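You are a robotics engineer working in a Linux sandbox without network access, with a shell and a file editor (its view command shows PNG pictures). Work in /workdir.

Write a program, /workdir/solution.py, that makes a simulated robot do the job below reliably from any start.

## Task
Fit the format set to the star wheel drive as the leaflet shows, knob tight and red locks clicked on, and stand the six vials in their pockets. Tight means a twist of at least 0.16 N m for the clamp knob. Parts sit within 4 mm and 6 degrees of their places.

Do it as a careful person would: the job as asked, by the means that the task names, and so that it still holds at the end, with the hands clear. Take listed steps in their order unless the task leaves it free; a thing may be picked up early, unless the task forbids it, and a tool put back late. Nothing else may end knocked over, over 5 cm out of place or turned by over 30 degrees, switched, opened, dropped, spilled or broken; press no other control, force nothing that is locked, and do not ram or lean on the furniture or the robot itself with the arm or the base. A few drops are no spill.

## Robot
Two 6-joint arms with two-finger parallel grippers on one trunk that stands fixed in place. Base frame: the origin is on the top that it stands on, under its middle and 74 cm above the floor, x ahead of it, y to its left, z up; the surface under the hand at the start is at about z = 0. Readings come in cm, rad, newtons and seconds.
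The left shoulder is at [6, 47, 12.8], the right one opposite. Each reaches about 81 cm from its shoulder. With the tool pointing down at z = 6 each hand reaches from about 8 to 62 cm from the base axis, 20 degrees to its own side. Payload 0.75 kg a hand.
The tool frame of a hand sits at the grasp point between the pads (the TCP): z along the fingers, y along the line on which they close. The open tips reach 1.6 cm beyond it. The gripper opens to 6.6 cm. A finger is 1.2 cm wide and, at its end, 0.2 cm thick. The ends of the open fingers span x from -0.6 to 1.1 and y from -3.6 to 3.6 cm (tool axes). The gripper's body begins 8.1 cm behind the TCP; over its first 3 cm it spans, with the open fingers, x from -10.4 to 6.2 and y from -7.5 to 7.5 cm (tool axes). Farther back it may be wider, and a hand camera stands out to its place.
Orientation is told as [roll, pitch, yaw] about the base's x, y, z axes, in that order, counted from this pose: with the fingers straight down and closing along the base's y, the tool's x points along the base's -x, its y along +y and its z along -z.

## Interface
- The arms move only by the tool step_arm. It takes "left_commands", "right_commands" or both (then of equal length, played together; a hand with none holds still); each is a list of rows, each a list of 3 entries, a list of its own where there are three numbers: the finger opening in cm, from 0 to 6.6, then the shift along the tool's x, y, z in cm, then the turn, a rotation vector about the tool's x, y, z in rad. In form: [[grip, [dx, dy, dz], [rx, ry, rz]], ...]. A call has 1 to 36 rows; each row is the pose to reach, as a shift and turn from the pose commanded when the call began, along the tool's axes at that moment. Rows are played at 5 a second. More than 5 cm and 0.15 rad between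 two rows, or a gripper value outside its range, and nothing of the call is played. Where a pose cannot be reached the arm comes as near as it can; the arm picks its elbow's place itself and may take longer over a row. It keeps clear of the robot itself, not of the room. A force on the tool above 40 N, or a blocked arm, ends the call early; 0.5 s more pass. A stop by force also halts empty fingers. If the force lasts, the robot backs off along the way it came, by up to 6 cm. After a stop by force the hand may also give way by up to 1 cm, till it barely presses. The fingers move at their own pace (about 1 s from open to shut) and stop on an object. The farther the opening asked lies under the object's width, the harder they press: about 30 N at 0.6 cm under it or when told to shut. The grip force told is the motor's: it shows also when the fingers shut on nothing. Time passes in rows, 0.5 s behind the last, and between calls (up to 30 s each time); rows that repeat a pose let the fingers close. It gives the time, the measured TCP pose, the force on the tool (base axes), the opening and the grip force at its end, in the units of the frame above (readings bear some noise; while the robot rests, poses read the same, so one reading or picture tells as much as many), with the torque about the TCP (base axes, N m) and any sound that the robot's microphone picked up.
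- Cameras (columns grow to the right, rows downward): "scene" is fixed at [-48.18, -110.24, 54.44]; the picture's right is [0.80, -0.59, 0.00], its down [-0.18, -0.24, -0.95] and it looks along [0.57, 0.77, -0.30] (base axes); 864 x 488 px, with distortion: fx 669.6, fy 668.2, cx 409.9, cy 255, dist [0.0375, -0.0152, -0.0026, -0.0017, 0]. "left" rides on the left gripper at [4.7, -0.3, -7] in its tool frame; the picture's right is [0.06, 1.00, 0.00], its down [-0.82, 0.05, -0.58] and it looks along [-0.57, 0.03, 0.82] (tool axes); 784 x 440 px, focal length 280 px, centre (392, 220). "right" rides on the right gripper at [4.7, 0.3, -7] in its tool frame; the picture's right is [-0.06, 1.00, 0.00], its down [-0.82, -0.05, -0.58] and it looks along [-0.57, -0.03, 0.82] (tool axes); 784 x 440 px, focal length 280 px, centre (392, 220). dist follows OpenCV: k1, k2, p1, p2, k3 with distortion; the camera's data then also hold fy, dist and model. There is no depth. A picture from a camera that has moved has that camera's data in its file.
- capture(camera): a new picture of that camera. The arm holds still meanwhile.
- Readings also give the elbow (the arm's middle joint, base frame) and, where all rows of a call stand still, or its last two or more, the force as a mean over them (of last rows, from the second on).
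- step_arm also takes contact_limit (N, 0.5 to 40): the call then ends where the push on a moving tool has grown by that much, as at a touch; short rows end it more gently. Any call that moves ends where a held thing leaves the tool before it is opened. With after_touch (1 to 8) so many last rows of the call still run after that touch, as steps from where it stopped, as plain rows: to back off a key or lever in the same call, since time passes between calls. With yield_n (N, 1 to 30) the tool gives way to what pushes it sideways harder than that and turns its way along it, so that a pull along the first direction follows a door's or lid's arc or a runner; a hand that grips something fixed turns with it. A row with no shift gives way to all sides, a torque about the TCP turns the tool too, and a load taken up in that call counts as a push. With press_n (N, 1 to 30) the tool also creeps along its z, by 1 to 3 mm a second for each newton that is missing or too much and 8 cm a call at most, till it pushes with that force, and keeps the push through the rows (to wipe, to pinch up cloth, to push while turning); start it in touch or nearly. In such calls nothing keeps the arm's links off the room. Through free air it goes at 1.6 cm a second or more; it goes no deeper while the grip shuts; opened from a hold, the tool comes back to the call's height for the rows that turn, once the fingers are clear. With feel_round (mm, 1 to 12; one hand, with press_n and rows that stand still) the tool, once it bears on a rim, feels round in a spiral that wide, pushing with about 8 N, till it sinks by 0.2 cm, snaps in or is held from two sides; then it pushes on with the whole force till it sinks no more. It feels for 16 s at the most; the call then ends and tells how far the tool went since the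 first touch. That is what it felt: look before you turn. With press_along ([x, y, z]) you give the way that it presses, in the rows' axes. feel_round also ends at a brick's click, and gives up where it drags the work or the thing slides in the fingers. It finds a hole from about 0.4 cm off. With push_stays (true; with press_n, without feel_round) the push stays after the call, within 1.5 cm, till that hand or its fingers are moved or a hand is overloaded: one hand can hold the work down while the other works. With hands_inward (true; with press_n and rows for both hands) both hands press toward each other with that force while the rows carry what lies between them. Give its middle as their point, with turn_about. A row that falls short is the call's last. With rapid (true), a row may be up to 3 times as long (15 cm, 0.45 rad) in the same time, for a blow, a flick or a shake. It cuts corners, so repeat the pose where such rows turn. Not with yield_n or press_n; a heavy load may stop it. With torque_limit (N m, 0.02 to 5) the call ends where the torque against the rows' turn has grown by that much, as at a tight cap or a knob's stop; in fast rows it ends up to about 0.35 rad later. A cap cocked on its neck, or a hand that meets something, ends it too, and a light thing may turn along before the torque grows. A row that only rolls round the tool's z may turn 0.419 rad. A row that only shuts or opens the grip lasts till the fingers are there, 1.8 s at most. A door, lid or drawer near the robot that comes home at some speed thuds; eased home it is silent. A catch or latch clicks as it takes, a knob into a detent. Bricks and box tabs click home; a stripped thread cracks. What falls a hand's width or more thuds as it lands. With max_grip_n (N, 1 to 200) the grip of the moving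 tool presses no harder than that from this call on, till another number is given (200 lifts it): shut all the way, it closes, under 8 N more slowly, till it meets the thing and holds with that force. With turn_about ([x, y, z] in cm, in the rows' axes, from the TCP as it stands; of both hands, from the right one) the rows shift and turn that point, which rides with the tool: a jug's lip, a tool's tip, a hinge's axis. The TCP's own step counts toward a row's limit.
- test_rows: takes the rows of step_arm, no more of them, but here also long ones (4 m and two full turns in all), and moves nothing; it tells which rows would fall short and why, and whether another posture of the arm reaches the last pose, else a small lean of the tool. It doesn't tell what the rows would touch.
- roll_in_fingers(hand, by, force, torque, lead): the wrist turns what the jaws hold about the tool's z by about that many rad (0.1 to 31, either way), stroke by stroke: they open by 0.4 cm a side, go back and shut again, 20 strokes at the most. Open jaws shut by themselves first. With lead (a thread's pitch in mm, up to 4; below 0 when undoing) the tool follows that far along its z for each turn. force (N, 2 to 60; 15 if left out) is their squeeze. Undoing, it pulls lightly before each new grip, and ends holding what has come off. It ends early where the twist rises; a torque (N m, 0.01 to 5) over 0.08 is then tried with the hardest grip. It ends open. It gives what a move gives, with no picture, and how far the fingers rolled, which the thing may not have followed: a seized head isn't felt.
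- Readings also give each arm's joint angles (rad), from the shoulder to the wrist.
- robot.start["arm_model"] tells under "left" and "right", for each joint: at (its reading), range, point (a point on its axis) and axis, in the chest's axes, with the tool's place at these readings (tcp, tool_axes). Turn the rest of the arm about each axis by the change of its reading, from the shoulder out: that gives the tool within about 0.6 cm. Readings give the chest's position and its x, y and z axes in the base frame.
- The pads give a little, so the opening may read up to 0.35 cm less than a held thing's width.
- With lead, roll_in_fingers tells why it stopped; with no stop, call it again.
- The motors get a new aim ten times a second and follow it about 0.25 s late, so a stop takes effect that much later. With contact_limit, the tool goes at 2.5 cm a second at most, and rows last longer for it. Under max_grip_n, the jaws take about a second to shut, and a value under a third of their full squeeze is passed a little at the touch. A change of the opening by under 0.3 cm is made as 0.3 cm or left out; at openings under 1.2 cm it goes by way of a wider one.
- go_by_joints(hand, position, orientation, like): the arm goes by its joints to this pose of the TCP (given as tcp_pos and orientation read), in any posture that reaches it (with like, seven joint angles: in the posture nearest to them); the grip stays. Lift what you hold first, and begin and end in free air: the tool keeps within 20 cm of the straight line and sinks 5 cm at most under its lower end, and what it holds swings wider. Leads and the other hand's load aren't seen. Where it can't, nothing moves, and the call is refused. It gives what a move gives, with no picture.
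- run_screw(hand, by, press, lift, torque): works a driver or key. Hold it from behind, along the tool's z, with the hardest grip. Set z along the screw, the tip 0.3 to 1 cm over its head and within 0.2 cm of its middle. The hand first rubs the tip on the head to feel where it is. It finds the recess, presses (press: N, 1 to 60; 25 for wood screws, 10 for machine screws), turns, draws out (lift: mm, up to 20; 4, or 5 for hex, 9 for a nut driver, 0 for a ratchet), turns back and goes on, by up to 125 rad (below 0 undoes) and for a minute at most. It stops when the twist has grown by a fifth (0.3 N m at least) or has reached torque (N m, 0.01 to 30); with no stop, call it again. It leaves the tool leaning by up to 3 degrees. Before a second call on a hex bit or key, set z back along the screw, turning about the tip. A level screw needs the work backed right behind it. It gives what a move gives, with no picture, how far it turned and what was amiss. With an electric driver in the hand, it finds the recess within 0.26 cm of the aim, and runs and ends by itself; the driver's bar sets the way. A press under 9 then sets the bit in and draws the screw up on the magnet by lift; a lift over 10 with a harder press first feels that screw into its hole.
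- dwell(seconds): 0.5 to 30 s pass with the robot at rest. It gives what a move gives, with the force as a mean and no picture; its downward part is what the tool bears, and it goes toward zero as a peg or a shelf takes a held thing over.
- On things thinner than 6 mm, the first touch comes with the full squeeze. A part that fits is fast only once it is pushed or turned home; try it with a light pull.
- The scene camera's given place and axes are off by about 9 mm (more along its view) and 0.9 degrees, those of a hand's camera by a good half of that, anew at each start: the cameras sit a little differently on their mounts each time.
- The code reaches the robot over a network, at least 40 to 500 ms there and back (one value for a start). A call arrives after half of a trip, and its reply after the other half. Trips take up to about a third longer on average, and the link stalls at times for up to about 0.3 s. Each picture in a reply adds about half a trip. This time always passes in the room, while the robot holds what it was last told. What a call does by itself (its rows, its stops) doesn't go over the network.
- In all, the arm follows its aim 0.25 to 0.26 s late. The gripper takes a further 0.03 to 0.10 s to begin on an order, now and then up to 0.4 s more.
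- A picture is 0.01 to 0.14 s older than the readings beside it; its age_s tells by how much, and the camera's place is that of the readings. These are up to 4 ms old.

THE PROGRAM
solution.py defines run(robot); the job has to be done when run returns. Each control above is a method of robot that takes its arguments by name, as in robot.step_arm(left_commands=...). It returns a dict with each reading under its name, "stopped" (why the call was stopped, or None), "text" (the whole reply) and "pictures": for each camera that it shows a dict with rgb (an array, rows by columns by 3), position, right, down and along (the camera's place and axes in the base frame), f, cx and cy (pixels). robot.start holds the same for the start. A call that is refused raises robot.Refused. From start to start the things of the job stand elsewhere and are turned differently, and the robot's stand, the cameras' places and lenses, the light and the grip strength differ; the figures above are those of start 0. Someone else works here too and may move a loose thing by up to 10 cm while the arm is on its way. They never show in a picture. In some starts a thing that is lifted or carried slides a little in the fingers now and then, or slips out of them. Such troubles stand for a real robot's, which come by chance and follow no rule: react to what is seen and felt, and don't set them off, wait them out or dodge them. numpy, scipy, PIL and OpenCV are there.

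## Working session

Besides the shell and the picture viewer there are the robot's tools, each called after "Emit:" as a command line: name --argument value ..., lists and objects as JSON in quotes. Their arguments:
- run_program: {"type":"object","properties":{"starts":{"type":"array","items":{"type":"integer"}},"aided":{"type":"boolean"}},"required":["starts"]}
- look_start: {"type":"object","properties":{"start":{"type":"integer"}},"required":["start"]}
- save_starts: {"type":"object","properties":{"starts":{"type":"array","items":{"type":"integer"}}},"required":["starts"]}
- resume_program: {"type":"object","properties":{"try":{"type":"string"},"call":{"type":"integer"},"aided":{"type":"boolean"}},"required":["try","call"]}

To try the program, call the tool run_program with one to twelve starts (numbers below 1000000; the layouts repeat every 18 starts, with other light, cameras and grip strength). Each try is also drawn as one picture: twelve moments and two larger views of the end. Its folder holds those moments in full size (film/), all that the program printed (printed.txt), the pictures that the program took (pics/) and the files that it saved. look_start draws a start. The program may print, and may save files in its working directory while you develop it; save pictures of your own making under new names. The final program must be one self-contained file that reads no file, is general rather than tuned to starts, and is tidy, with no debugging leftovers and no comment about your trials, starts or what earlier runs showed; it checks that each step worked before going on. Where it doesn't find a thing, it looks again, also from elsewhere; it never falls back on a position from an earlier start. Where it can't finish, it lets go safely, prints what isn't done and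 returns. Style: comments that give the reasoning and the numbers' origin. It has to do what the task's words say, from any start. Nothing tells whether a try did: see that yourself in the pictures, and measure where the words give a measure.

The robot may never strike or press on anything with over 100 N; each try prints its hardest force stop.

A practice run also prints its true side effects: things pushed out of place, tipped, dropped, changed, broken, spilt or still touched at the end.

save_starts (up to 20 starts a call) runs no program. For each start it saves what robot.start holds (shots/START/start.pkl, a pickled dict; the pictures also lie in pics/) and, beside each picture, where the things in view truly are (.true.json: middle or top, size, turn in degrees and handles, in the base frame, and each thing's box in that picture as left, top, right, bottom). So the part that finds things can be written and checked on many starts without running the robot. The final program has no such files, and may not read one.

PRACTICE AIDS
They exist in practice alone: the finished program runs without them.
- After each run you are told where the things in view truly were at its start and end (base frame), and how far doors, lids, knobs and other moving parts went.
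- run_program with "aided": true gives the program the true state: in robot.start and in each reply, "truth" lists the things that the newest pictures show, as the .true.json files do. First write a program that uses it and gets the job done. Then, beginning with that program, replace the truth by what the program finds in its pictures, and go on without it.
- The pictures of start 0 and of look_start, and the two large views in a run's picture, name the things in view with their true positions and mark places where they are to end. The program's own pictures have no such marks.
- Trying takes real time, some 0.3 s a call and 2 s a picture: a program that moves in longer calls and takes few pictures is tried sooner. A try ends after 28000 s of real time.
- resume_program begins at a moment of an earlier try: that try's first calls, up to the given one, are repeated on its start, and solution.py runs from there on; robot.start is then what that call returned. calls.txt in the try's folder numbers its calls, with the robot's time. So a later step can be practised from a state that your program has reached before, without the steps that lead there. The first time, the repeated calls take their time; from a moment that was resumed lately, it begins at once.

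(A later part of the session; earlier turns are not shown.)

```bash
cd /workdir && sed -n 860,1290p solution.py
```

```text
        arm = view.arm
        own = View(dict(rgb=view.rgb, f=view.f, cx=view.centre[0], cy=view.centre[1]), arm.given_mount)
        model, steps = finger_model(arm.opening), np.arange(-1.5, 1.51, 0.15)
        if any(a is arm for a, _, _ in self.finger_fits):
            guesses = [arm.given_mount @ inv(arm.mount())]
        else:
            guesses = best_places(own, model, [pose([x, y, z]) for x in steps for y in steps for z in steps], 3, 6)
        fit = max((Fit([own], model, X, [1, 1, 1, 0.02, 0.02, 0.02]) for X in guesses), key=lambda f: f.quality)
        if fit.quality > 0.75:
            # Every picture shows the same fingers, so more of them add little: 0.4 mm and 0.2 degrees remain.
            weight = inv(inv(fit.info + np.eye(6)) + np.diag(np.r_[[0.08] * 3, [0.008] * 3] ** 2))
            self.finger_fits.append((arm, fit.X, np.linalg.cholesky(weight).T))
            self.solve()

    def add_drive(self, view, fit):
        lever = np.eye(6)
        lever[:3, 3:] = np.cross(np.eye(3), fit.X[:3, 3] - view.tool[:3, 3]).T
        spread = inv(fit.info + np.eye(6) * 0.01) + lever @ np.diag(self.READING_SIGMA ** 2) @ lever.T
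        if self.place is None:
            self.place = np.r_[fit.X[:2, 3], heading(fit.X[:3, 0])]
        self.sightings.append((view.arm, view.q, view.camera, fit.X, np.linalg.cholesky(inv(spread)).T))
        self.solve()

    def misfits(self, x):
        errors = dict(zip(self.arms, x[3:].reshape(2, -1)))
        drive, mounts = self.drive_at(x[:3]), {arm: arm.mount(errors[arm]) for arm in self.arms}
        rows = [root @ gap(X, camera @ inv(arm.tool_at(q, errors[arm]) @ mounts[arm]) @ drive)
                for arm, q, camera, X, root in self.sightings]
        rows += [root @ gap(X, arm.given_mount @ inv(mounts[arm])) for arm, X, root in self.finger_fits]
        return np.array(rows)

    def solve(self):
        x = np.r_[np.zeros(3) if self.place is None else self.place, self.arms[0].errors, self.arms[1].errors]
        prior = np.r_[[1e-6] * 3, np.tile(1 / self.ARM_SIGMA ** 2, 2)]
        for attempt in range(3):
            r = self.misfits(x)
            if attempt < 2:
                J = np.array([(self.misfits(x + e) - r).ravel() for e in np.eye(len(x)) * 1e-5]).T / 1e-5
            # After the first step, a view that disagrees with the rest counts less.
            w = np.repeat(1 / (1 + (attempt > 0) * (r ** 2).sum(1) / 25), 6)
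            x -= np.linalg.solve(J.T @ (J * w[:, None]) + np.diag(prior), J.T @ (w * r.ravel()) + prior * x)
        if self.place is not None:
            self.place = x[:3]
        for arm, errors in zip(self.arms, x[3:].reshape(2, -1)):
            arm.errors = errors


# ---------------------------------------------------------------- what stands where

class Thing:
    """A part. While it is lost, X is where it was last known to be, or None."""

    def __init__(self, kind, X=None):
        self.kind, self.X = kind, X
        self.lost, self.sought, self.fitted = X is None, False, False

    @property
    def middle(self):
        return apply(self.X, UP * self.kind.height / 2)


class Seat:
    """Where a part goes on the drive. It is brought in above top, and meets the fit at mouth."""

    def __init__(self, kind, X, mouth, top=None):
        self.kind, self.X, self.mouth, self.top = kind, X, mouth, top or mouth
        self.thing = None


def seats_on(drive):
    """The seats in the leaflet's order."""
    seats = [Seat(kind, lifted(drive, z), SHAFT_TOP, STUD_TOP) for kind, z in ((RING, PLATE_TOP), (WHEEL, 2.0), (WHEEL, 4.2))]
    seats += [Seat(WASHER, lifted(drive, 6.4), STUD_TOP), Seat(KNOB, lifted(drive, KNOB_START), STUD_TOP)]
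    seats += [Seat(GUIDE, drive @ pose([0, side * GUIDE_CIRCLE, 2.8], rz(side * pi / 2)), POST_TOP) for side in (1, -1)]
    seats += [Seat(LOCK, drive @ pose([*post, 4.2]), POST_TOP) for post in POSTS]
    pockets = polar(POCKET_CIRCLE, np.radians([45, 90, 135, -45, -90, -135]))
    return seats + [Seat(VIAL, drive @ pose([*pocket, PLATE_TOP]), 5.0) for pocket in pockets]


class Body:
    """Something in the way: prisms at a pose, and the room to be left around them."""

    def __init__(self, prisms, X, room=0.0):
        self.prisms, self.X, self.room, self.back = prisms, X, room, inv(X)
        corners = np.vstack([np.c_[p.a, np.full(len(p.a), z)] for p in prisms for z in (p.z0, p.z1)])
        self.low, self.high = corners.min(0), corners.max(0)

    def clearance(self, points, needs):
        """The least gap to points that need so much room each; gaps over 3 cm don't matter."""
        local = apply(self.back, points)
        reach = (needs + self.room + 3)[:, None]
        near = ((local > self.low - reach) & (local < self.high + reach)).all(1)
        if not near.any():
            return 3.0
        return min((prism.distance(local[near]) - needs[near]).min() for prism in self.prisms) - self.room


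class Bench:
    """The table with all that is known to stand on it."""

    def __init__(self, arms, calibration):
        self.calibration = calibration
        self.things = [Thing(kind) for kind in KINDS for _ in range(kind.count)]
        self.leaflet = self.board = None
        # The robot itself: a mast that leans back from a round foot, and each arm's plate and waist. Around the
        # mast the room is a cm more than the robot keeps clear of its own accord.
        self.robot = [Body([Cylinder(4.7, 0, 5), Cylinder(5.2, 5, 16)], pose(), 0.6),
                      Body([Cylinder(2.2, 0, 60)], pose([0, 0, 10], ry(-0.42)), 3.0)]
        self.robot += [Body([Cylinder(10.5, 0, 1.2), Cylinder(7.5, 0, 9), Cylinder(6.5, 9, 22)],
                            pose(arm.shoulder * [1, 1, 0]), 0.6) for arm in arms]

    @property
    def drive(self):
        return self.calibration.drive

    @property
    def leaflet_body(self):
        return Body(LEAFLET_BULK, self.leaflet @ pose(R=rx(pi / 2)), 0.3)

    def loose(self, kind=None):
        return [t for t in self.things if not t.fitted and kind in (None, t.kind)]

    def known(self, without=None):
        return [t for t in self.things if t.X is not None and t is not without]

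    def on_table(self, points, border=0.0):
        """The table is 80 by 120 cm, and the drive stands 37 cm from its far edge."""
        x, y, _ = np.moveaxis(apply(inv(self.drive), points), -1, 0)
        return (x > border - 43) & (x < 37 - border) & (abs(y) < 60 - border)

    def has_place_for(self, thing):
        """No part lies on the table's rim or in the leaflet, though their edges and drawings may look like one."""
        skin = apply(thing.X, thing.kind.skin)
        return self.on_table(thing.middle, 2) and self.leaflet_body.clearance(skin, np.zeros(len(skin))) > -0.8

    def behind_drive(self, point):
        """Once the drive is built up, the hand hardly fits between it and the leaflet."""
        x, y, _ = apply(inv(self.drive), point)
        return 0 < x < 22 and abs(y) < 13

    def in_the_way(self, thing):
        on_plate = PLATE[0].beside(apply(inv(self.drive) @ thing.X, thing.kind.skin)).min() < -0.5
        return on_plate or self.behind_drive(thing.middle)

    def fixtures(self):
        """Walls stand just beyond the table's far and left edges."""
        bodies = [Body(PLATE[:-4], self.drive),
                  Body([Prism(rectangle(20, 100), 0, 90)], self.drive @ pose([57, 0, 0])),
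                  Body([Prism(rectangle(100, 20), 0, 90)], self.drive @ pose([0, 84, 0]))]
        if self.board is not None:
            bodies.append(Body(BOARD.solid, self.board))
        return bodies + [self.leaflet_body] + self.robot

    def bodies(self, without=None):
        return self.fixtures() + [Body(t.kind.solid, t.X) for t in self.known(without)]

    def relief(self, kind):
        """The heights of the flat tops on which a part of this kind may lie, and a function that looks them up."""
        flat = [(PLATE[:1], self.drive)] + [(BOARD.solid[:1], self.board)] * (self.board is not None)
        flat += [(t.kind.solid, t.X) for t in self.known() if t.kind in (WHEEL, GUIDE) and t.kind is not kind and not t.lost]
        tops = [(round(X[2, 3] + prism.z1, 1), prism, X) for model, X in flat for prism in model]
        heights = np.zeros((600, 600))     # 4 cells a cm, around the drive

        def cells(points):
            return np.clip((points[:, :2] - self.drive[:2, 3]) * 4 + 300, 0, 599).astype(np.int32)

        for z, prism, X in sorted(tops, key=lambda top: top[0]):
            cv2.fillPoly(heights, [cells(apply(X, np.c_[prism.loops[0], 0 * prism.loops[0][:, 0]]))], z)
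        return {0, *(z for z, _, _ in tops)}, lambda points: heights[tuple(cells(points).T[::-1])]

    def in_sight(self, points, eye):
        """Which points lie over the table, not behind the leaflet or the robot, and where the camera sees
        them at 5 pixels a cm or more and from over 22 degrees up; flatter than that, any edge looks like a disc."""
        far = norm(points - eye, axis=1)
        good = self.on_table(points) & (far < 52) & (eye[2] - points[:, 2] > 0.38 * far)
        for body in [self.leaflet_body] + self.robot:
            for prism in body.prisms:
                good[good] = ~prism.hides(apply(body.back, points[good]), apply(body.back, eye))
        return good

    def screens(self, without=None):
        """What may hide a part's edges."""
        return [(PLATE[:-4], self.drive)] + [(t.kind.solid, t.X) for t in self.known(without) if not t.lost]


def clearances(bodies, T, points):
    """The gaps between points (tool axes, with the room that each needs) and the table and each body."""
    placed = apply(T, points[:, :3])
    return np.array([(placed[:, 2] - points[:, 3]).min()] + [body.clearance(placed, points[:, 3]) for body in bodies])


# ---------------------------------------------------------------- finding parts

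# Scores of a sighting. Stray edges seldom pass the first; a part that has little contrast may only pass the second.
SURE, LIKELY = 0.57, 0.48


def rest_turns(kind):
    """The orientations in which a part may lie, at steps fine enough for a fit to take over."""
    step = min(0.2, 0.5 / kind.radius)
    spins = np.arange(0, min(kind.period, pi / 4) if kind is WHEEL else kind.period, step) if kind.period else [0]
    for lean in (0, *kind.leans):
        if lean in (0, pi):
            yield from (rz(spin) @ ry(lean) for spin in spins)
        else:
            # The last turn puts a valley between two lobes downward, where the part is the knob.
            n = 12 if lean < 1 else 36
            yield from (rz(k * 2 * pi / n) @ ry(lean) @ rz(pi / 6) for k in range(n))


def spun_like(X, other):
    """X, turned about its axis as the other pose is."""
    return X @ pose(R=rz(heading((inv(X) @ other)[:3, 0])))


def turned_like(kind, X, other):
    """X, turned about its axis as near to the other pose as the part's symmetry allows."""
    angle = heading((inv(X) @ other)[:3, 0])
    return X @ pose(R=rz(angle - wrap(angle, kind.period) if kind.period else angle))


def seeds(view, bench, kind):
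    """For each way to lie: all poses, 3 pixels apart, that put the marks on the right colour and rest on something."""
    mask = view.coloured(kind.colour)
    # Every part has edges, so bare stretches of the table are left out.
    near_edges = cv2.dilate((view.edge_maps(3).max(0) > 0.5).astype(np.uint8), np.ones((61, 61), np.uint8)) > 0
    rows, columns = np.nonzero((mask & near_edges)[::3, ::3])
    pixels = np.c_[columns, rows] * 3
    pixels = pixels[bench.in_sight(view.on_plane(pixels, kind.marks[0, 2]), view.eye)]
    levels, height_at = bench.relief(kind)
    for R in rest_turns(kind):
        marks, foot, middle = kind.marks @ R.T, kind.lowest(pose(R=R)), R @ UP * kind.height / 2
        propped = 0.1 < np.arccos(R[2, 2]) < 1
        for level in {0} if propped else levels:
            places = view.on_plane(pixels, level - foot[2] + marks[0, 2]) - marks[0]
            if propped:
                places = places[(height_at(places + foot) == 0) & (height_at(places + middle + 1.3 * (middle - foot)) > 0)]
            else:
                places = places[height_at(places + middle) == level]
            misses = np.zeros(len(places))
            for mark in marks[1:]:
                index, seen = view.indices(view.project(places + mark))
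                misses += np.where(seen, ~mask[index], 0.3)
                places, misses = places[misses < 0.2 * len(marks) + 0.5], misses[misses < 0.2 * len(marks) + 0.5]
            if len(places):
                poses = np.tile(pose(R=R), (len(places), 1, 1))
                poses[:, :3, 3] = places
                yield poses


def fit_resting(view, kind, X, screens=(), slack=1.0):
    """Fits a part that rests on something: a level one stays level and at its height, to within the camera's errors."""
    sigma = [slack, slack, 0.1, 0.005, 0.005, 0.2] if abs(X[2, 2]) > 0.999 else [slack, slack, 0.15, 0.08, 0.08, 0.2]
    fit = Fit([view], kind.model, X, sigma, screens, spreads=(5, 3, 2, 1.5, 1))
    if kind in (WHEEL, GUIDE) and fit.quality < 0.7:
        # One side may have come to lie on something. These parts are large enough for one picture to tell that.
        leaning = Fit([view], kind.model, X, [slack] * 3 + [0.15, 0.15, 0.2], screens, spreads=(8, 6, 4, 3, 3, 2, 1.5, 1))
        if leaning.quality > fit.quality + 0.15 and -0.4 < kind.lowest(leaning.X)[2] < SHAFT_TOP:
            fit = leaning
    if kind is WHEEL:
        # The pockets look the same after an eighth of a turn, so the square hole has to tell.
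        fit.X = best_places(view, kind.model[1:], [fit.X, fit.X @ pose(R=rz(pi / 4))], 1, 1)[0]
    # The knob's inner edges are black on black, so it goes mainly by its outline.
    fit.score = (fit.quality + 2 * outline_quality(view, kind.model, fit.X, screens)) / 3 if kind is KNOB else fit.quality
    # Parts mostly stand upright, and that counts: the other poses have more freedom to match stray edges.
    fit.score -= 0.08 * (X[2, 2] < 0.999)
    return fit


def scan(view, bench, kind):
    """The parts of a kind that a picture may show, as fits with the best first."""
    guesses = []
    for poses in seeds(view, bench, kind):
        # The edges that show from straight above show from every side.
        edges = visible_edges(kind.model, poses[0], poses[0][:3, 3] + [0.01, 0, 99])
        scores = edge_scores(view, edges[::len(edges) // 60 + 1], poses, 3)
        while scores.max() > 0.45:
            X = poses[scores.argmax()]
            guesses.append((scores.max(), X))
            scores[norm(poses[:, :2, 3] - X[:2, 3], axis=1) < 1.5] = 0

    def together(X, Y):
        """Whether two poses put the first mark on about the same spot of the picture."""
        a, b = (apply(Z, kind.marks[0]) - view.eye for Z in (X, Y))
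        return norm(np.cross(a, b)) / norm(b) < 1.5

    fits, tried = [], []
    for _, X in sorted(guesses, key=lambda guess: -guess[0]):
        if len(tried) < 8 + 4 * kind.count and sum(together(X, Y) and abs(Y[2, 2] - X[2, 2]) < 0.05 for Y in tried) < 2:
            tried.append(X)
            fits.append(fit_resting(view, kind, X))
    found = []
    for fit in sorted(fits, key=lambda fit: -fit.score):
        if fit.score > 0.45 and fit.count > 30 and not any(together(fit.X, other.X) for other in found):
            found.append(fit)
    return found


def is_edge_on(view, thing):
    """Seen from under 17 degrees, a ring or a washer looks like any two straight edges."""
    to_eye = view.eye - thing.middle
    return thing.kind in (RING, WASHER) and abs(to_eye @ thing.X[:3, 2]) < 0.3 * norm(to_eye)


def witnesses(views, bench, thing, reach):
    """The views from within reach that should show most of a part, nearest first."""
    skin = apply(thing.X, thing.kind.skin)
    return sorted((view for view in views if norm(view.eye - thing.middle) < reach
                   and view.shows(view.project(skin)).mean() > 0.45 and bench.in_sight(thing.middle[None], view.eye)[0]),
                  key=lambda view: norm(view.eye - thing.middle))


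def overlap(a, b):
    """Whether two parts would take up the same room."""
    def cuts_into(p, q):
        points = np.vstack([apply(p.X, p.kind.skin), p.middle])
        return Body(q.kind.solid, q.X).clearance(points, np.zeros(len(points))) < -0.35

    return cuts_into(a, b) or cuts_into(b, a) or norm(a.middle - b.middle) < 0.7


def surfaced(kind, X, height_at):
    """X, lifted out of what it lies on: a camera's error may put it some mm in, where no finger could go.

    The outer 30 % of the part are left out, as it may touch a side with them.
    """
    inner = apply(X, kind.skin * [0.7, 0.7, 1])
    depths = height_at(inner) - inner[:, 2]
    return lifted(X, max(depths[depths < 0.7].max(initial=0), -kind.lowest(X)[2]))


def update(bench, views, kind, least=SURE):
    """Brings the loose parts of a kind up to date with new pictures: confirmed, moved, found or lost."""
    things = bench.loose(kind)
    others = [t for t in bench.known() if t not in things and not t.lost]
    screens = [(PLATE[:-4], bench.drive)] + [(t.kind.solid, t.X) for t in others]
    guesses = [(fit.X, view) for view in views for fit in scan(view, bench, kind)]
    guesses += [(t.X, view) for t in things if t.X is not None for view in witnesses(views, bench, t, 52)[:1]]
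    sightings, (_, height_at) = [], bench.relief(kind)
    for X, view in guesses:
        first = fit_resting(view, kind, X, screens)
        new = Thing(kind, surfaced(kind, first.X, height_at))
        expected = any(t.X is not None and norm(t.middle - new.middle) < 1 for t in things)
        # The few edges that would show of a mostly hidden part may as well belong to what hides it.
        shown, whole = (len(visible_edges(kind.model, new.X, view.eye, s)) for s in (screens, ()))
        if first.count <= 30 or shown < 0.45 * whole and not expected or is_edge_on(view, new) or not bench.has_place_for(new):
            continue
        # What is really there shows in other pictures too; in one out of three, something may hide it.
        more = witnesses([v for v in views if v is not view and not is_edge_on(v, new)], bench, new, 52)[:3]
        fits = [fit_resting(v, kind, first.X, screens, 0.2) for v in more]
        backing = np.mean(sorted(fit.score for fit in fits if fit.count > 30)[-2:] or [first.score - 0.1])
        # It takes less to confirm a part where one was expected than to find one elsewhere.
        sightings.append(((first.score + backing) / 2 + 0.13 * expected, new))
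    seen = []
    for score, new in sorted(sightings, key=lambda sighting: -sighting[0]):
        if score > least and len(seen) < len(things) and not any(overlap(new, t) for t in others + seen):
            seen.append(new)

    def distance(thing, new):
        return 12 if thing.X is None else min(norm(thing.middle - new.middle), 12 if thing.lost else np.inf)

    # Each sighting goes to the nearest part; nobody moves a part by more than 10 cm, but a lost one may be anywhere.
    while seen:
        thing, new = min(itertools.product(things, seen), key=lambda pair: distance(*pair))
        if distance(thing, new) > 12:
            break
        thing.X, thing.lost = new.X if thing.X is None else turned_like(kind, new.X, thing.X), False
        things.remove(thing)
        seen.remove(new)
    for thing in things:
        thing.lost = thing.lost or bool(witnesses(views, bench, thing, 25))


# ---------------------------------------------------------------- choosing grasps

STEP = np.radians(15)
YAWS = [rz(k * pi / 6) for k in range(12)]
HAND_SPAN = 14     # nothing that stands farther than this from a part is in the hand's way
SLIDE = 8          # a shorter move goes straight and low, where there is room


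def grasp(kind, yaw, tilt):
    """The tool's pose in the part's frame. Only the last cm of the fingers touches, around x = 0.3.

    An upright knob is taken on the tool's axis, so that the wrist can turn it.
    """
    R = tool_turn(yaw, tilt)
    pad = np.array([0.0 if kind is KNOB and abs(tilt) < 0.01 else 0.3, 0, FINGER_TIP - kind.depth])
    hold = 0.7 if by_boss(kind, tilt) else kind.hold
    if abs(tilt) < 1 and kind in (RING, WASHER, WHEEL, GUIDE):
        # On a flat part, the lower corner of a tilted fingertip must not reach deeper than a level one.
        hold += max((R @ (pad - [x, 0, FINGER_TIP]))[2] for x in (-0.2, 0.85)) - kind.depth
    # A guide is taken at that place on its arc where the fingers close squarely across it.
    along = GUIDE_CIRCLE * (rz(off_centre(kind, yaw))[:, 0] - [1, 0, 0])
    return pose(UP * hold + along - R @ pad, R)


def off_centre(kind, yaw):
    return wrap(yaw - pi / 2, pi) * (kind is GUIDE)


def by_boss(kind, tilt):
    """A knob that stands on its head is taken by the boss."""
    return kind is KNOB and abs(tilt) > 2


def grip_width(kind, tilt):
    return 2.25 if by_boss(kind, tilt) else kind.width


def jaw_opening(kind, tilt):
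    """Wide enough for a part that is 5 mm off, or a knob taken across its lobes."""
    return min(OPEN, grip_width(kind, tilt) + (1.6 if kind is KNOB else 1.1))


def withdrawn(T, height):
    """The tool's pose so much higher. Beside the mast it goes back along the fingers, to keep off the rim of its foot."""
    return T @ pose([0, 0, height / min(T[2, 2], -0.5)]) if norm(T[:2, 3]) < 10.5 else lifted(T, height)


def pose_cost(arm, bodies, T, opening, rise, graze):
    """How awkward it is to come down to T from rise cm above.

    It is infinite where the arm can't, or where the hand would cut deeper than graze into anything.
    """
    if T[2, 2] > -0.5 or abs(T[2, 1]) > 0.6 or not arm.reaches(T) or not arm.reaches(withdrawn(T, rise), 58.6):
        return np.inf
    gaps = clearances(bodies, T, hand_points(opening))
    if gaps.min() < -graze or any(norm(gap(T, B)[:3]) < 3 and norm(gap(T, B)[3:]) < 0.07 for B in arm.barred):
        return np.inf
    q = arm.joints_for(T)
```

```bash
cd /workdir && sed -n 1290,1700p solution.py
```

```text
    q = arm.joints_for(T)
    strain = (max(arm.stretch(lifted(T, rise)) - 52, 0) / 5) ** 2 + q[3] ** 2 + (q[5] / 2.2) ** 2 + max(0.8 - q[4], 0) * 4
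    return strain + 6 * np.exp(-gaps[1:] / 0.35).sum() + 0.5 * np.exp(-gaps[1:] / 1.2).sum()


class Move:
    """One arm takes a part with the grasp (yaw, tilt) and brings it to the pose goal."""

    def __init__(self, cost, thing, arm, yaw, tilt, goal):
        self.cost, self.thing, self.arm, self.goal = cost, thing, arm, goal
        self.grasp = grasp(thing.kind, yaw, tilt)
        self.width, self.opening = grip_width(thing.kind, tilt), jaw_opening(thing.kind, tilt)


def cheapest(moves):
    return min(filter(None, moves), key=lambda move: move.cost, default=None)


class Planner:
    """Weighs the ways to bring one part somewhere, with the table as it is now.

    After a failure the costs are shaken by up to whim, so that the next try goes another way, and the
    fingers may graze things by a few mm.
    If the part is set down, then beyond the hand's span from the parts in shunned.
    """

    # Tilts of the fingers against the part's axis; those past 50 degrees serve to turn a part over.
    TILTS = np.radians(np.arange(-170, 181, 10))

    def __init__(self, arms, bench, thing, whim=0, shunned=()):
        self.arms, self.bench, self.thing, self.kind = arms, bench, thing, thing.kind
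        self.whim, self.dice, self.shunned = whim, np.random.default_rng(whim), shunned
        self.bodies = bench.bodies(without=thing)
        self.known = {}
        # By the robot's body only a narrow fan of directions is free: after each refusal, a round part gets new ones.
        self.grips = self.kind.grips + (0 if self.kind.period else STEP / 3 * sum(len(arm.barred) for arm in arms))

    def costs(self, arm, X, tilt, rise):
        """The cost of each direction of the grasp, for the part at X."""
        key = arm.name, X.tobytes(), tilt, rise
            opening = jaw_opening(self.kind, tilt)
            costs = np.array([pose_cost(arm, self.bodies, X @ grasp(self.kind, yaw, tilt), opening, rise, 0.03 * self.whim)
                              for yaw in self.grips])
            if self.kind is KNOB and not by_boss(KNOB, tilt):
                # Every other direction meets two lobes head on: that will do for carrying, but not for turning.
                costs[1::2] += 0.5 if tilt else np.inf
            self.known[key] = costs + self.whim * self.dice.random(len(costs))

    def move(self, X, goal, seat=None):
        """The best single move from X to goal, or None. The goal may be turned as the part's symmetry allows.

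        Into a seat the fingers tilt by 40 degrees at most, and not at all for the knob.
        """
        rise, most_tilt = (seat.top + 0.8 - goal[2, 3], 0.7 * (self.kind is not KNOB)) if seat else (4.0, pi)
        # A guide that is held off its middle may swing down. So it is only slid like that, till all else has failed.
        anywhere = not seat and (norm(gap(goal, X)[:3]) < SLIDE and norm(gap(goal, X)[3:]) < 0.3 or self.whim > 2)
        lever = abs(off_centre(self.kind, self.grips)) * (6 if anywhere else 1e6)
        best, grips = None, self.grips
        turns = grips[:, None] - grips
        alike = abs(wrap(turns, self.kind.period or STEP)) < 1e-6
        # Upright fingers hold best; a part that lies over needs them tilted anyway.
        tilt_cost = 3.0 if max(lean_of(X), lean_of(goal)) < 0.8 else 0.0
        for tilt in sorted(self.TILTS[abs(self.TILTS) <= most_tilt], key=abs):
            base = tilt_cost * tilt ** 2
            # Tilted back by 30 degrees, the camera looks down a vial's axis: it sees the cap, but not where the foot is.
            blind = 3 * (self.kind is VIAL and -0.75 < tilt < -0.3)
            for arm in self.arms:
                if best and base > best.cost:
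                    return best
                taking = self.costs(arm, X, tilt, 5.0) + np.where(lever < 99, lever, np.inf)
                if taking.min() == np.inf:
                    continue
                total = np.where(alike, base + blind + taking[:, None] + self.costs(arm, goal, tilt, rise), np.inf)
                # All else being equal, the wrist had better roll little between the two places.
                total = total + 0.1 * abs(wrap(heading(goal[:3, 0]) - heading(X[:3, 0]) - turns))
                i, j = np.unravel_index(total.argmin(), total.shape)
                if total[i, j] < (best.cost if best else np.inf):
                    best = Move(total[i, j], self.thing, arm, grips[i], tilt, goal @ pose(R=rz(-turns[i, j])))
        return best

    def to_seat(self, seat):
        return self.move(self.thing.X, seat.X, seat)

    def free_places(self):
        """Places on the bare table with room for the part and the fingers, 5 cm apart, within easy reach first."""
        grid = np.array([[x, y, 0.5] for x in np.arange(8, 60, 1.5) for y in np.arange(-45, 45, 1.5)])
        room = np.min([prism.distance(apply(body.back, grid)) - body.room for body in self.bodies for prism in body.prisms], 0)
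        need = 4.0 if self.kind is GUIDE else self.kind.radius + 1.2
        places = []
        for k in np.argsort(-room):
            if (room[k] > need and self.bench.on_table(grid[k], 8) and not self.bench.behind_drive(grid[k])
                    and all(norm(grid[k] - t.middle) > HAND_SPAN for t in self.shunned)
                    and all(norm(grid[k] - grid[j]) > 5 for j in places)):
                places.append(k)
        places.sort(key=lambda k: norm(grid[k] - self.bench.drive[:3, 3]) - 4 * min(room[k] - need, 5))
        return grid[places] * [1, 1, 0]

    def spare_places(self, arm):
        """Poses on the table for the part in this arm's fingers: where it was, upright nearby, or turned as it is held."""
        def cost(X):
            # The part may have slid in the fingers by 0.8 cm, so that their tips meet the table first.
            return (pose_cost(arm, self.bodies, X @ inv(arm.hold), min(arm.width + 1.1, OPEN), 3.0, 0.8)
                    + 0.1 * norm(X[:3, 3] - arm.held[:3, 3]))

        if cost(self.thing.X) < np.inf:
            yield self.thing.X
        for turns in (YAWS, [arm.held[:3, :3]]):
            goals = [self.resting(place, R) for place in self.free_places() for R in turns]
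            goal = min(filter(self.has_room, goals), key=cost, default=None)
            if goal is not None and cost(goal) < np.inf:
                yield goal

    def resting(self, place, R):
        """The part's pose when it lies on the table with its middle over place, turned by R."""
        return pose(place - R @ UP * self.kind.height / 2 * [1, 1, 0] - UP * self.kind.lowest(pose(R=R))[2], R)

    def has_room(self, X, room=1.0):
        skin = np.c_[self.kind.skin, np.zeros(len(self.kind.skin))]
        return clearances(self.bodies, X, skin)[1:].min() > room

    def via(self, turns, onward):
        """The best move to a free place, in one of these turns, from which onward(pose) finds a next move."""
        moves = []
        for place in self.free_places():
            for R in turns:
                Y = self.resting(place, R)
                first = self.has_room(Y) and self.move(self.thing.X, Y)
                second = first and onward(Y)
                if second:
                    first.cost += second.cost
                    moves.append(first)
            if len(moves) >= 6:
                break
        return cheapest(moves)

    def slide(self):
        """The best short move of a guide to where the fingers get at its middle much better, or None."""
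        def middle_cost(Y):
            middle = abs(off_centre(GUIDE, GUIDE.grips)) < 0.01
            return min(self.costs(arm, Y, tilt, 5.0)[middle].min() for arm in self.arms for tilt in (-0.35, 0, 0.35))

        X, moves = self.thing.X, []
        for length, turn in ((3, 0), (5, 0), (5, -0.25), (5, 0.25), (7, 0)) if middle_cost(X) > 6 else ():
            for shift in circle(length, n=12):
                halfway, Y = (nudge(X, np.r_[shift, 0, 0, 0, turn] * s) for s in (0.5, 1))
                move = (self.bench.on_table(Y[:3, 3], 8) and self.has_room(Y) and self.has_room(halfway, 0.3)
                        and middle_cost(Y) < middle_cost(X) / 2 and self.move(X, Y))
                if move:
                    move.cost += middle_cost(Y) + 5     # 5 is about what it then costs to set it in
                    moves.append(move)
        return cheapest(moves)

    def stopover(self, seat):
        """A move to the table that brings the part nearer to being fitted, or None.

        One move turns a part by about 100 degrees at most, so one that stands on its head is laid down first.
        """
        move = self.via(YAWS if self.kind is GUIDE else YAWS[:1], lambda Y: self.move(Y, seat.X, seat))
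        if self.kind is GUIDE:
            return cheapest([move, self.slide()])
        if move or pi / 2 not in self.kind.leans:
            return move
        return self.via([R @ ry(pi / 2) @ rz(pi / 6) for R in YAWS], lambda Y: self.move(Y, pose([*Y[:2, 3], 0])))


# ---------------------------------------------------------------- getting about

SAFE_HEIGHT = 11.5   # a cm over the fitted knob, the highest thing but the leaflet


def carried_points(arm):
    """The points of the hand and of what it holds."""
    points = hand_points(round(min(max(arm.opening, arm.grip), OPEN), 1))
    if arm.load:
        skin = apply(arm.hold, arm.load.kind.skin)
        points = np.vstack([points, np.c_[skin, np.zeros(len(skin))]])
    return points


def aloft(arm, T, floor, radius=np.inf):
    """T raised until all that the hand carries is above floor, and drawn in to radius from the waist.

    Where the arm couldn't hold the tool like that, it is tipped about the TCP.
    """
    out = (T[:3, 3] - arm.shoulder) * [1, 1, 0]
    pull = out * min(radius / norm(out) - 1, 0)
    points = carried_points(arm)[:, :3]
    for tip in sorted(np.arange(-0.8, 0.81, 0.1), key=abs):
        U = nudge(T, np.r_[pull, tip * np.cross(out, UP) / norm(out)])
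        U = lifted(U, max(floor - apply(U, points)[:, 2].min(), 0))
        if arm.reaches(U, 58.8):
            return U
    return None


def way_to(arm, bodies, goal, rise=0.0):
    """Joints for a clear way to goal: rise cm up, then over everything, and down. None if there is none."""
    points = carried_points(arm)
    # A joint that was left at the end of its range comes off it first.
    begin = withdrawn(arm.tool_at(np.clip(arm.q, arm.limits[:, 0] + 0.15, arm.limits[:, 1] - 0.15)), rise)
    up = arm.line(arm.tool, begin) + [arm.joints_for(begin)] if rise else []

    def is_clear(path, room):
        return all(arm.elbow_is_clear(q, 1.0) and (clearances(bodies, arm.tool_at(q), points) > room).all() for q in path)

    def room_at(T, wanted):
        """Where the hand begins or ends too near to something, it is enough that it comes no nearer."""
        return np.minimum(clearances(bodies, T, points) - 0.15, wanted)

    step = gap(goal, begin)
    if (norm(step[:2]) < SLIDE and norm(step[3:]) < 0.6
            and is_clear(arm.line(begin, goal, 1.0), room_at(begin, room_at(goal, 0.1)))):
        return up + arm.line(begin, goal, 1.5)
    for floor, radius in [(SAFE_HEIGHT + extra, r) for extra in (0, 3, 6, 12) for r in (np.inf, 50, 42, 33)]:
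        stops = [aloft(arm, begin, floor), aloft(arm, begin, floor, radius),
                 aloft(arm, goal, floor, radius), aloft(arm, goal, floor)]
        if any(T is None for T in stops):
            continue
        joints = [arm.joints_for(T) for T in stops]
        over = [q for a, b in zip(joints, joints[1:]) if norm(a - b) > 0.001 for q in arm.swing(a, b)]
        climb, descent = arm.line(begin, stops[0], 3.0), arm.line(stops[3], goal, 3.0)
        if (is_clear(over, room_at(stops[0], room_at(stops[3], 0.6)))
                and is_clear(climb, room_at(begin, 0)) and is_clear(descent, room_at(goal, 0))):
            return up + climb + over + descent
    return None


def viewpoint(arm, target, distance, yaw, tilt, row=110):
    """The tool's pose for a picture that shows target in that row of its middle column."""
    R = tool_turn(yaw, tilt)
    ray = R @ arm.mount()[:3, :3] @ np.array([0, (row - 220) / 280, 1])
    return pose(np.asarray(target) - ray / norm(ray) * distance - R @ arm.mount()[:3, 3], R)


def stand_off(arm, bodies, T, floor):
    """A pose 8 cm back along the fingers, or else straight up, and above floor: from there the camera sees what lies at T."""
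    for back in (T @ pose([0, 0, -8]), lifted(T, 8)):
        raised = aloft(arm, back, floor)
        if raised is not None and clearances(bodies, raised, hand_points(OPEN)).min() > 0:
            return raised
    return lifted(T, 5)


class Lookout:
    """Chooses high viewpoints from which given spots on the table can be seen well."""

    def __init__(self, bench, samples):
        """samples holds a view of each arm with open fingers: it tells which pixels they cover."""
        self.bench, self.dice = bench, np.random.default_rng(0)
        spots = np.array([[x, y, 1] for x in np.arange(-14, 80, 2.5) for y in np.arange(-66, 68, 2.5)])
        room = np.min([prism.distance(apply(body.back, spots)) for body in bench.fixtures()[1:] for prism in body.prisms], 0)
        self.spots = spots[bench.on_table(spots, 1) & (room > 1)]
        self.outlooks = [(view.arm, T, self.covered(view, T @ view.arm.mount()))
                         for view in samples for T in self.poses(view.arm)]

    def poses(self, arm):
        bodies = self.bench.fixtures()
        for bearing in -arm.side * np.arange(-0.25, 1.8, 0.25):
            for radius, height in ((20, 24), (30, 24), (38, 24), (45, 20)):
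                for turn in np.arange(-2.4, 2.5, 0.8):
                    for tilt in (0, 0.35):
                        T = pose([*arm.shoulder[:2] + polar(radius, bearing)[0], height], tool_turn(bearing + turn, tilt))
                        if arm.reaches(T) and clearances(bodies, T, hand_points(OPEN)).min() > 2.5:
                            yield T

    def covered(self, view, camera):
        """The spots that a camera sees with 2 cm around them, steeply, and at 6 pixels a cm or more."""
        view = copy.copy(view)
        view.camera = camera
        to = self.spots - view.eye
        good = (norm(to, axis=1) < 46) & (-to[:, 2] > 0.62 * norm(to, axis=1))
        for margin in ([2, 0, 0], [-2, 0, 0], [0, 2, 0], [0, -2, 0]):
            good &= view.shows(view.project(self.spots + margin))
        good[good] = self.bench.in_sight(self.spots[good], view.eye)
        return good

    def plan(self, wanted, most, earlier=()):
        """Up to most outlooks that see the most of the wanted spots, in an order with short ways.

        They keep 8 cm from the earlier views, so that what was hidden there comes into sight. A third of
        the outlooks is left out by chance, so that no search goes just like the last one.
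        """
        fresh = [o for o in self.outlooks
                 if self.dice.random() > 1 / 3 and all(norm(o[1][:3, 3] - view.tool[:3, 3]) > 8 for view in earlier)]
        left, chosen = wanted.copy(), []
        while fresh and len(chosen) < most:
            # Of equal ones, the nearest to the spots is the best.
            arm, T, covered = max(fresh, key=lambda o: (1 - norm(self.spots[left & o[2]] - o[1][:3, 3], axis=1) / 150).sum())
            if (left & covered).sum() < max(1, wanted.sum() // 200):
                break
            chosen.append((arm, T))
            left &= ~covered
        return sorted(chosen, key=lambda c: (c[0].side, c[0].side * c[0].joints_for(c[1])[0]))


# ---------------------------------------------------------------- looking around

# Looks at the drive for calibration: distance, turn from the arm's own bearing, tilt, and row in the picture.
# They differ widely in posture, so that each joint's error shows.
DRIVE_LOOKS = [(36, -0.4, 0.1, 100), (30, 0, 0.3, 90), (24, 0.6, 0.25, 120), (24, -1.0, 0, 90),
               (22, -0.5, 0.45, 110), (22, 0.1, 0.15, 70), (28, 0.9, 0, 130), (26, -1.3, 0.35, 100)]


class Cell:
    """The two arms at the table: getting about, and finding out where everything is."""

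    def __init__(self, robot):
        self.arms = [Arm(robot, 'left'), Arm(robot, 'right')]
        self.calibration = Calibration(self.arms)
        self.bench = Bench(self.arms, self.calibration)
        self.out = None                # the arm that is away from its rest; only one is at a time
        self.lookout = None

    # -- getting about

    @staticmethod
    def rest_pose(arm):
        return pose(arm.shoulder + [26, 0, 13], tool_turn(0))

    def travel(self, arm, goal, rise=0.0, opening=None):
        """Takes an arm to goal on a clear way, after the other one has gone to its rest."""
        if self.out not in (None, arm):
            self.travel(self.out, self.rest_pose(self.out))
        self.out = arm
        if opening:
            arm.grip = opening
        bodies = self.bench.bodies(without=arm.load)
        if arm.load:
            # A part may slide down in the fingers on its way, so it passes 2 cm higher over the knob's place.
            bodies.append(Body([Cylinder(KNOB.radius, 0, KNOB_HOME + KNOB.height + 2)], self.bench.drive))
        path = way_to(arm, bodies, goal, rise)
        if path is None:
            # Every place can be reached from the rest pose, though not always from every other.
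            arm.follow(way_to(arm, bodies, self.rest_pose(arm), rise) or [])
            path = way_to(arm, bodies, goal)
        if path is None:
            raise Trouble(f'the {arm.name} arm has no clear way')
        arm.follow(path)

    # -- finding the drive

    def look_at_drive(self, arm, distance, turn, tilt, row):
        """A picture of the drive, or, until it is found, of the table's middle between the arms."""
        found = self.calibration.place is not None
        middle = self.bench.drive[:3, 3] + UP * 2 if found else np.array([34, 0, 1.2])
        bearing = heading(middle - arm.shoulder)
        # Where the arm is too short, the hand stays farther back and looks more ahead.
        for k in range(30):
            T = viewpoint(arm, middle, distance, bearing - arm.side * turn * 0.9 ** k, tilt + 0.05 * k, row + 6 * k)
            if arm.reaches(T):
                break
        arm.follow(arm.swing(arm.q, arm.joints_for(T)))
        view = arm.look()
        self.calibration.add_fingers(view)
        arm.place(view)
        # The grids span what the errors still allow: a few degrees at the wrist are 6 cm on the table.
        sightings = sum(s[0] is arm for s in self.calibration.sightings)
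        reach, pitch, turns = (12, 0.7, 6) if not found else (6, 0.6, 3) if sightings < 2 else (1.2, 0.3, 1)
        centre = self.bench.drive if found else pose(middle * [1, 1, 0])
        steps = np.arange(-reach, reach + 0.01, pitch)
        poses = [nudge(centre, [x, y, 0, 0, 0, 0.05 * k]) for x in steps for y in steps for k in range(-turns, turns + 1)]
        fit = max((Fit([view], PLATE, X, [1.5] * 3 + [0.05] * 3, spreads=(6, 4, 3, 3, 2, 1.5, 1))
                   for X in best_places(view, PLATE, poses, 4, 12 if sightings < 2 else 4)), key=lambda f: f.quality)
        if fit.quality > 0.6:
            self.calibration.add_drive(view, fit)
        return view

    def calibrate(self):
        """Finds the drive and the arms' errors. All these poses are well above everything on the table."""
        views = []
        for arm in self.arms:
            arm.follow(arm.swing(arm.q, arm.joints_for(self.rest_pose(arm))))
        for arm in self.arms:
            for k, look in enumerate(DRIVE_LOOKS * 2):
                sightings = sum(s[0] is arm for s in self.calibration.sightings)
                if k >= len(DRIVE_LOOKS) and sightings >= 6:
                    break
                views.append(self.look_at_drive(arm, *look))
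            else:
                raise Trouble('the drive is not to be seen')
            if arm is self.arms[0]:
                arm.follow(arm.swing(arm.q, arm.joints_for(self.rest_pose(arm))))
        self.out = self.arms[1]
        return [view.arm.place(view) for view in views]

    # -- finding the parts

    def look_at(self, wanted, most, earlier=()):
        """Pictures of the wanted spots, from above."""
        views = []
        for arm, T in self.lookout.plan(wanted, most, earlier):
            self.travel(arm, T, opening=OPEN)
            views.append(arm.look())
        return views

    def survey(self):
        """Finds the drive, the leaflet, the board and the parts."""
        bench, views = self.bench, self.calibrate()
        # The leaflet stands behind the drive.
        bench.leaflet = max((Fit(views, LEAFLET, bench.drive @ pose([x, 0, 0]), [2, 2, 0.05, 0.002, 0.002, 0.05],
                                 spreads=(8, 6, 4, 3, 2, 1.5, 1)) for x in (15, 17, 19, 21)), key=lambda fit: fit.quality).X
        self.lookout = Lookout(bench, [views[0], views[-1]])
        seen = [self.lookout.covered(view, view.camera) for view in views]
        for arm in self.arms:
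            # Most of what a camera sees of the table is bare.
            arm.grey = np.median(np.vstack([view.sample(view.project(self.lookout.spots[covered])[None])[0]
                                            for view, covered in zip(views, seen) if view.arm is arm and covered.any()]), 0)
        views += self.look_at(~np.any(seen, 0), 12)
        boards = [fit for view in views for fit in scan(view, bench, BOARD)]
```

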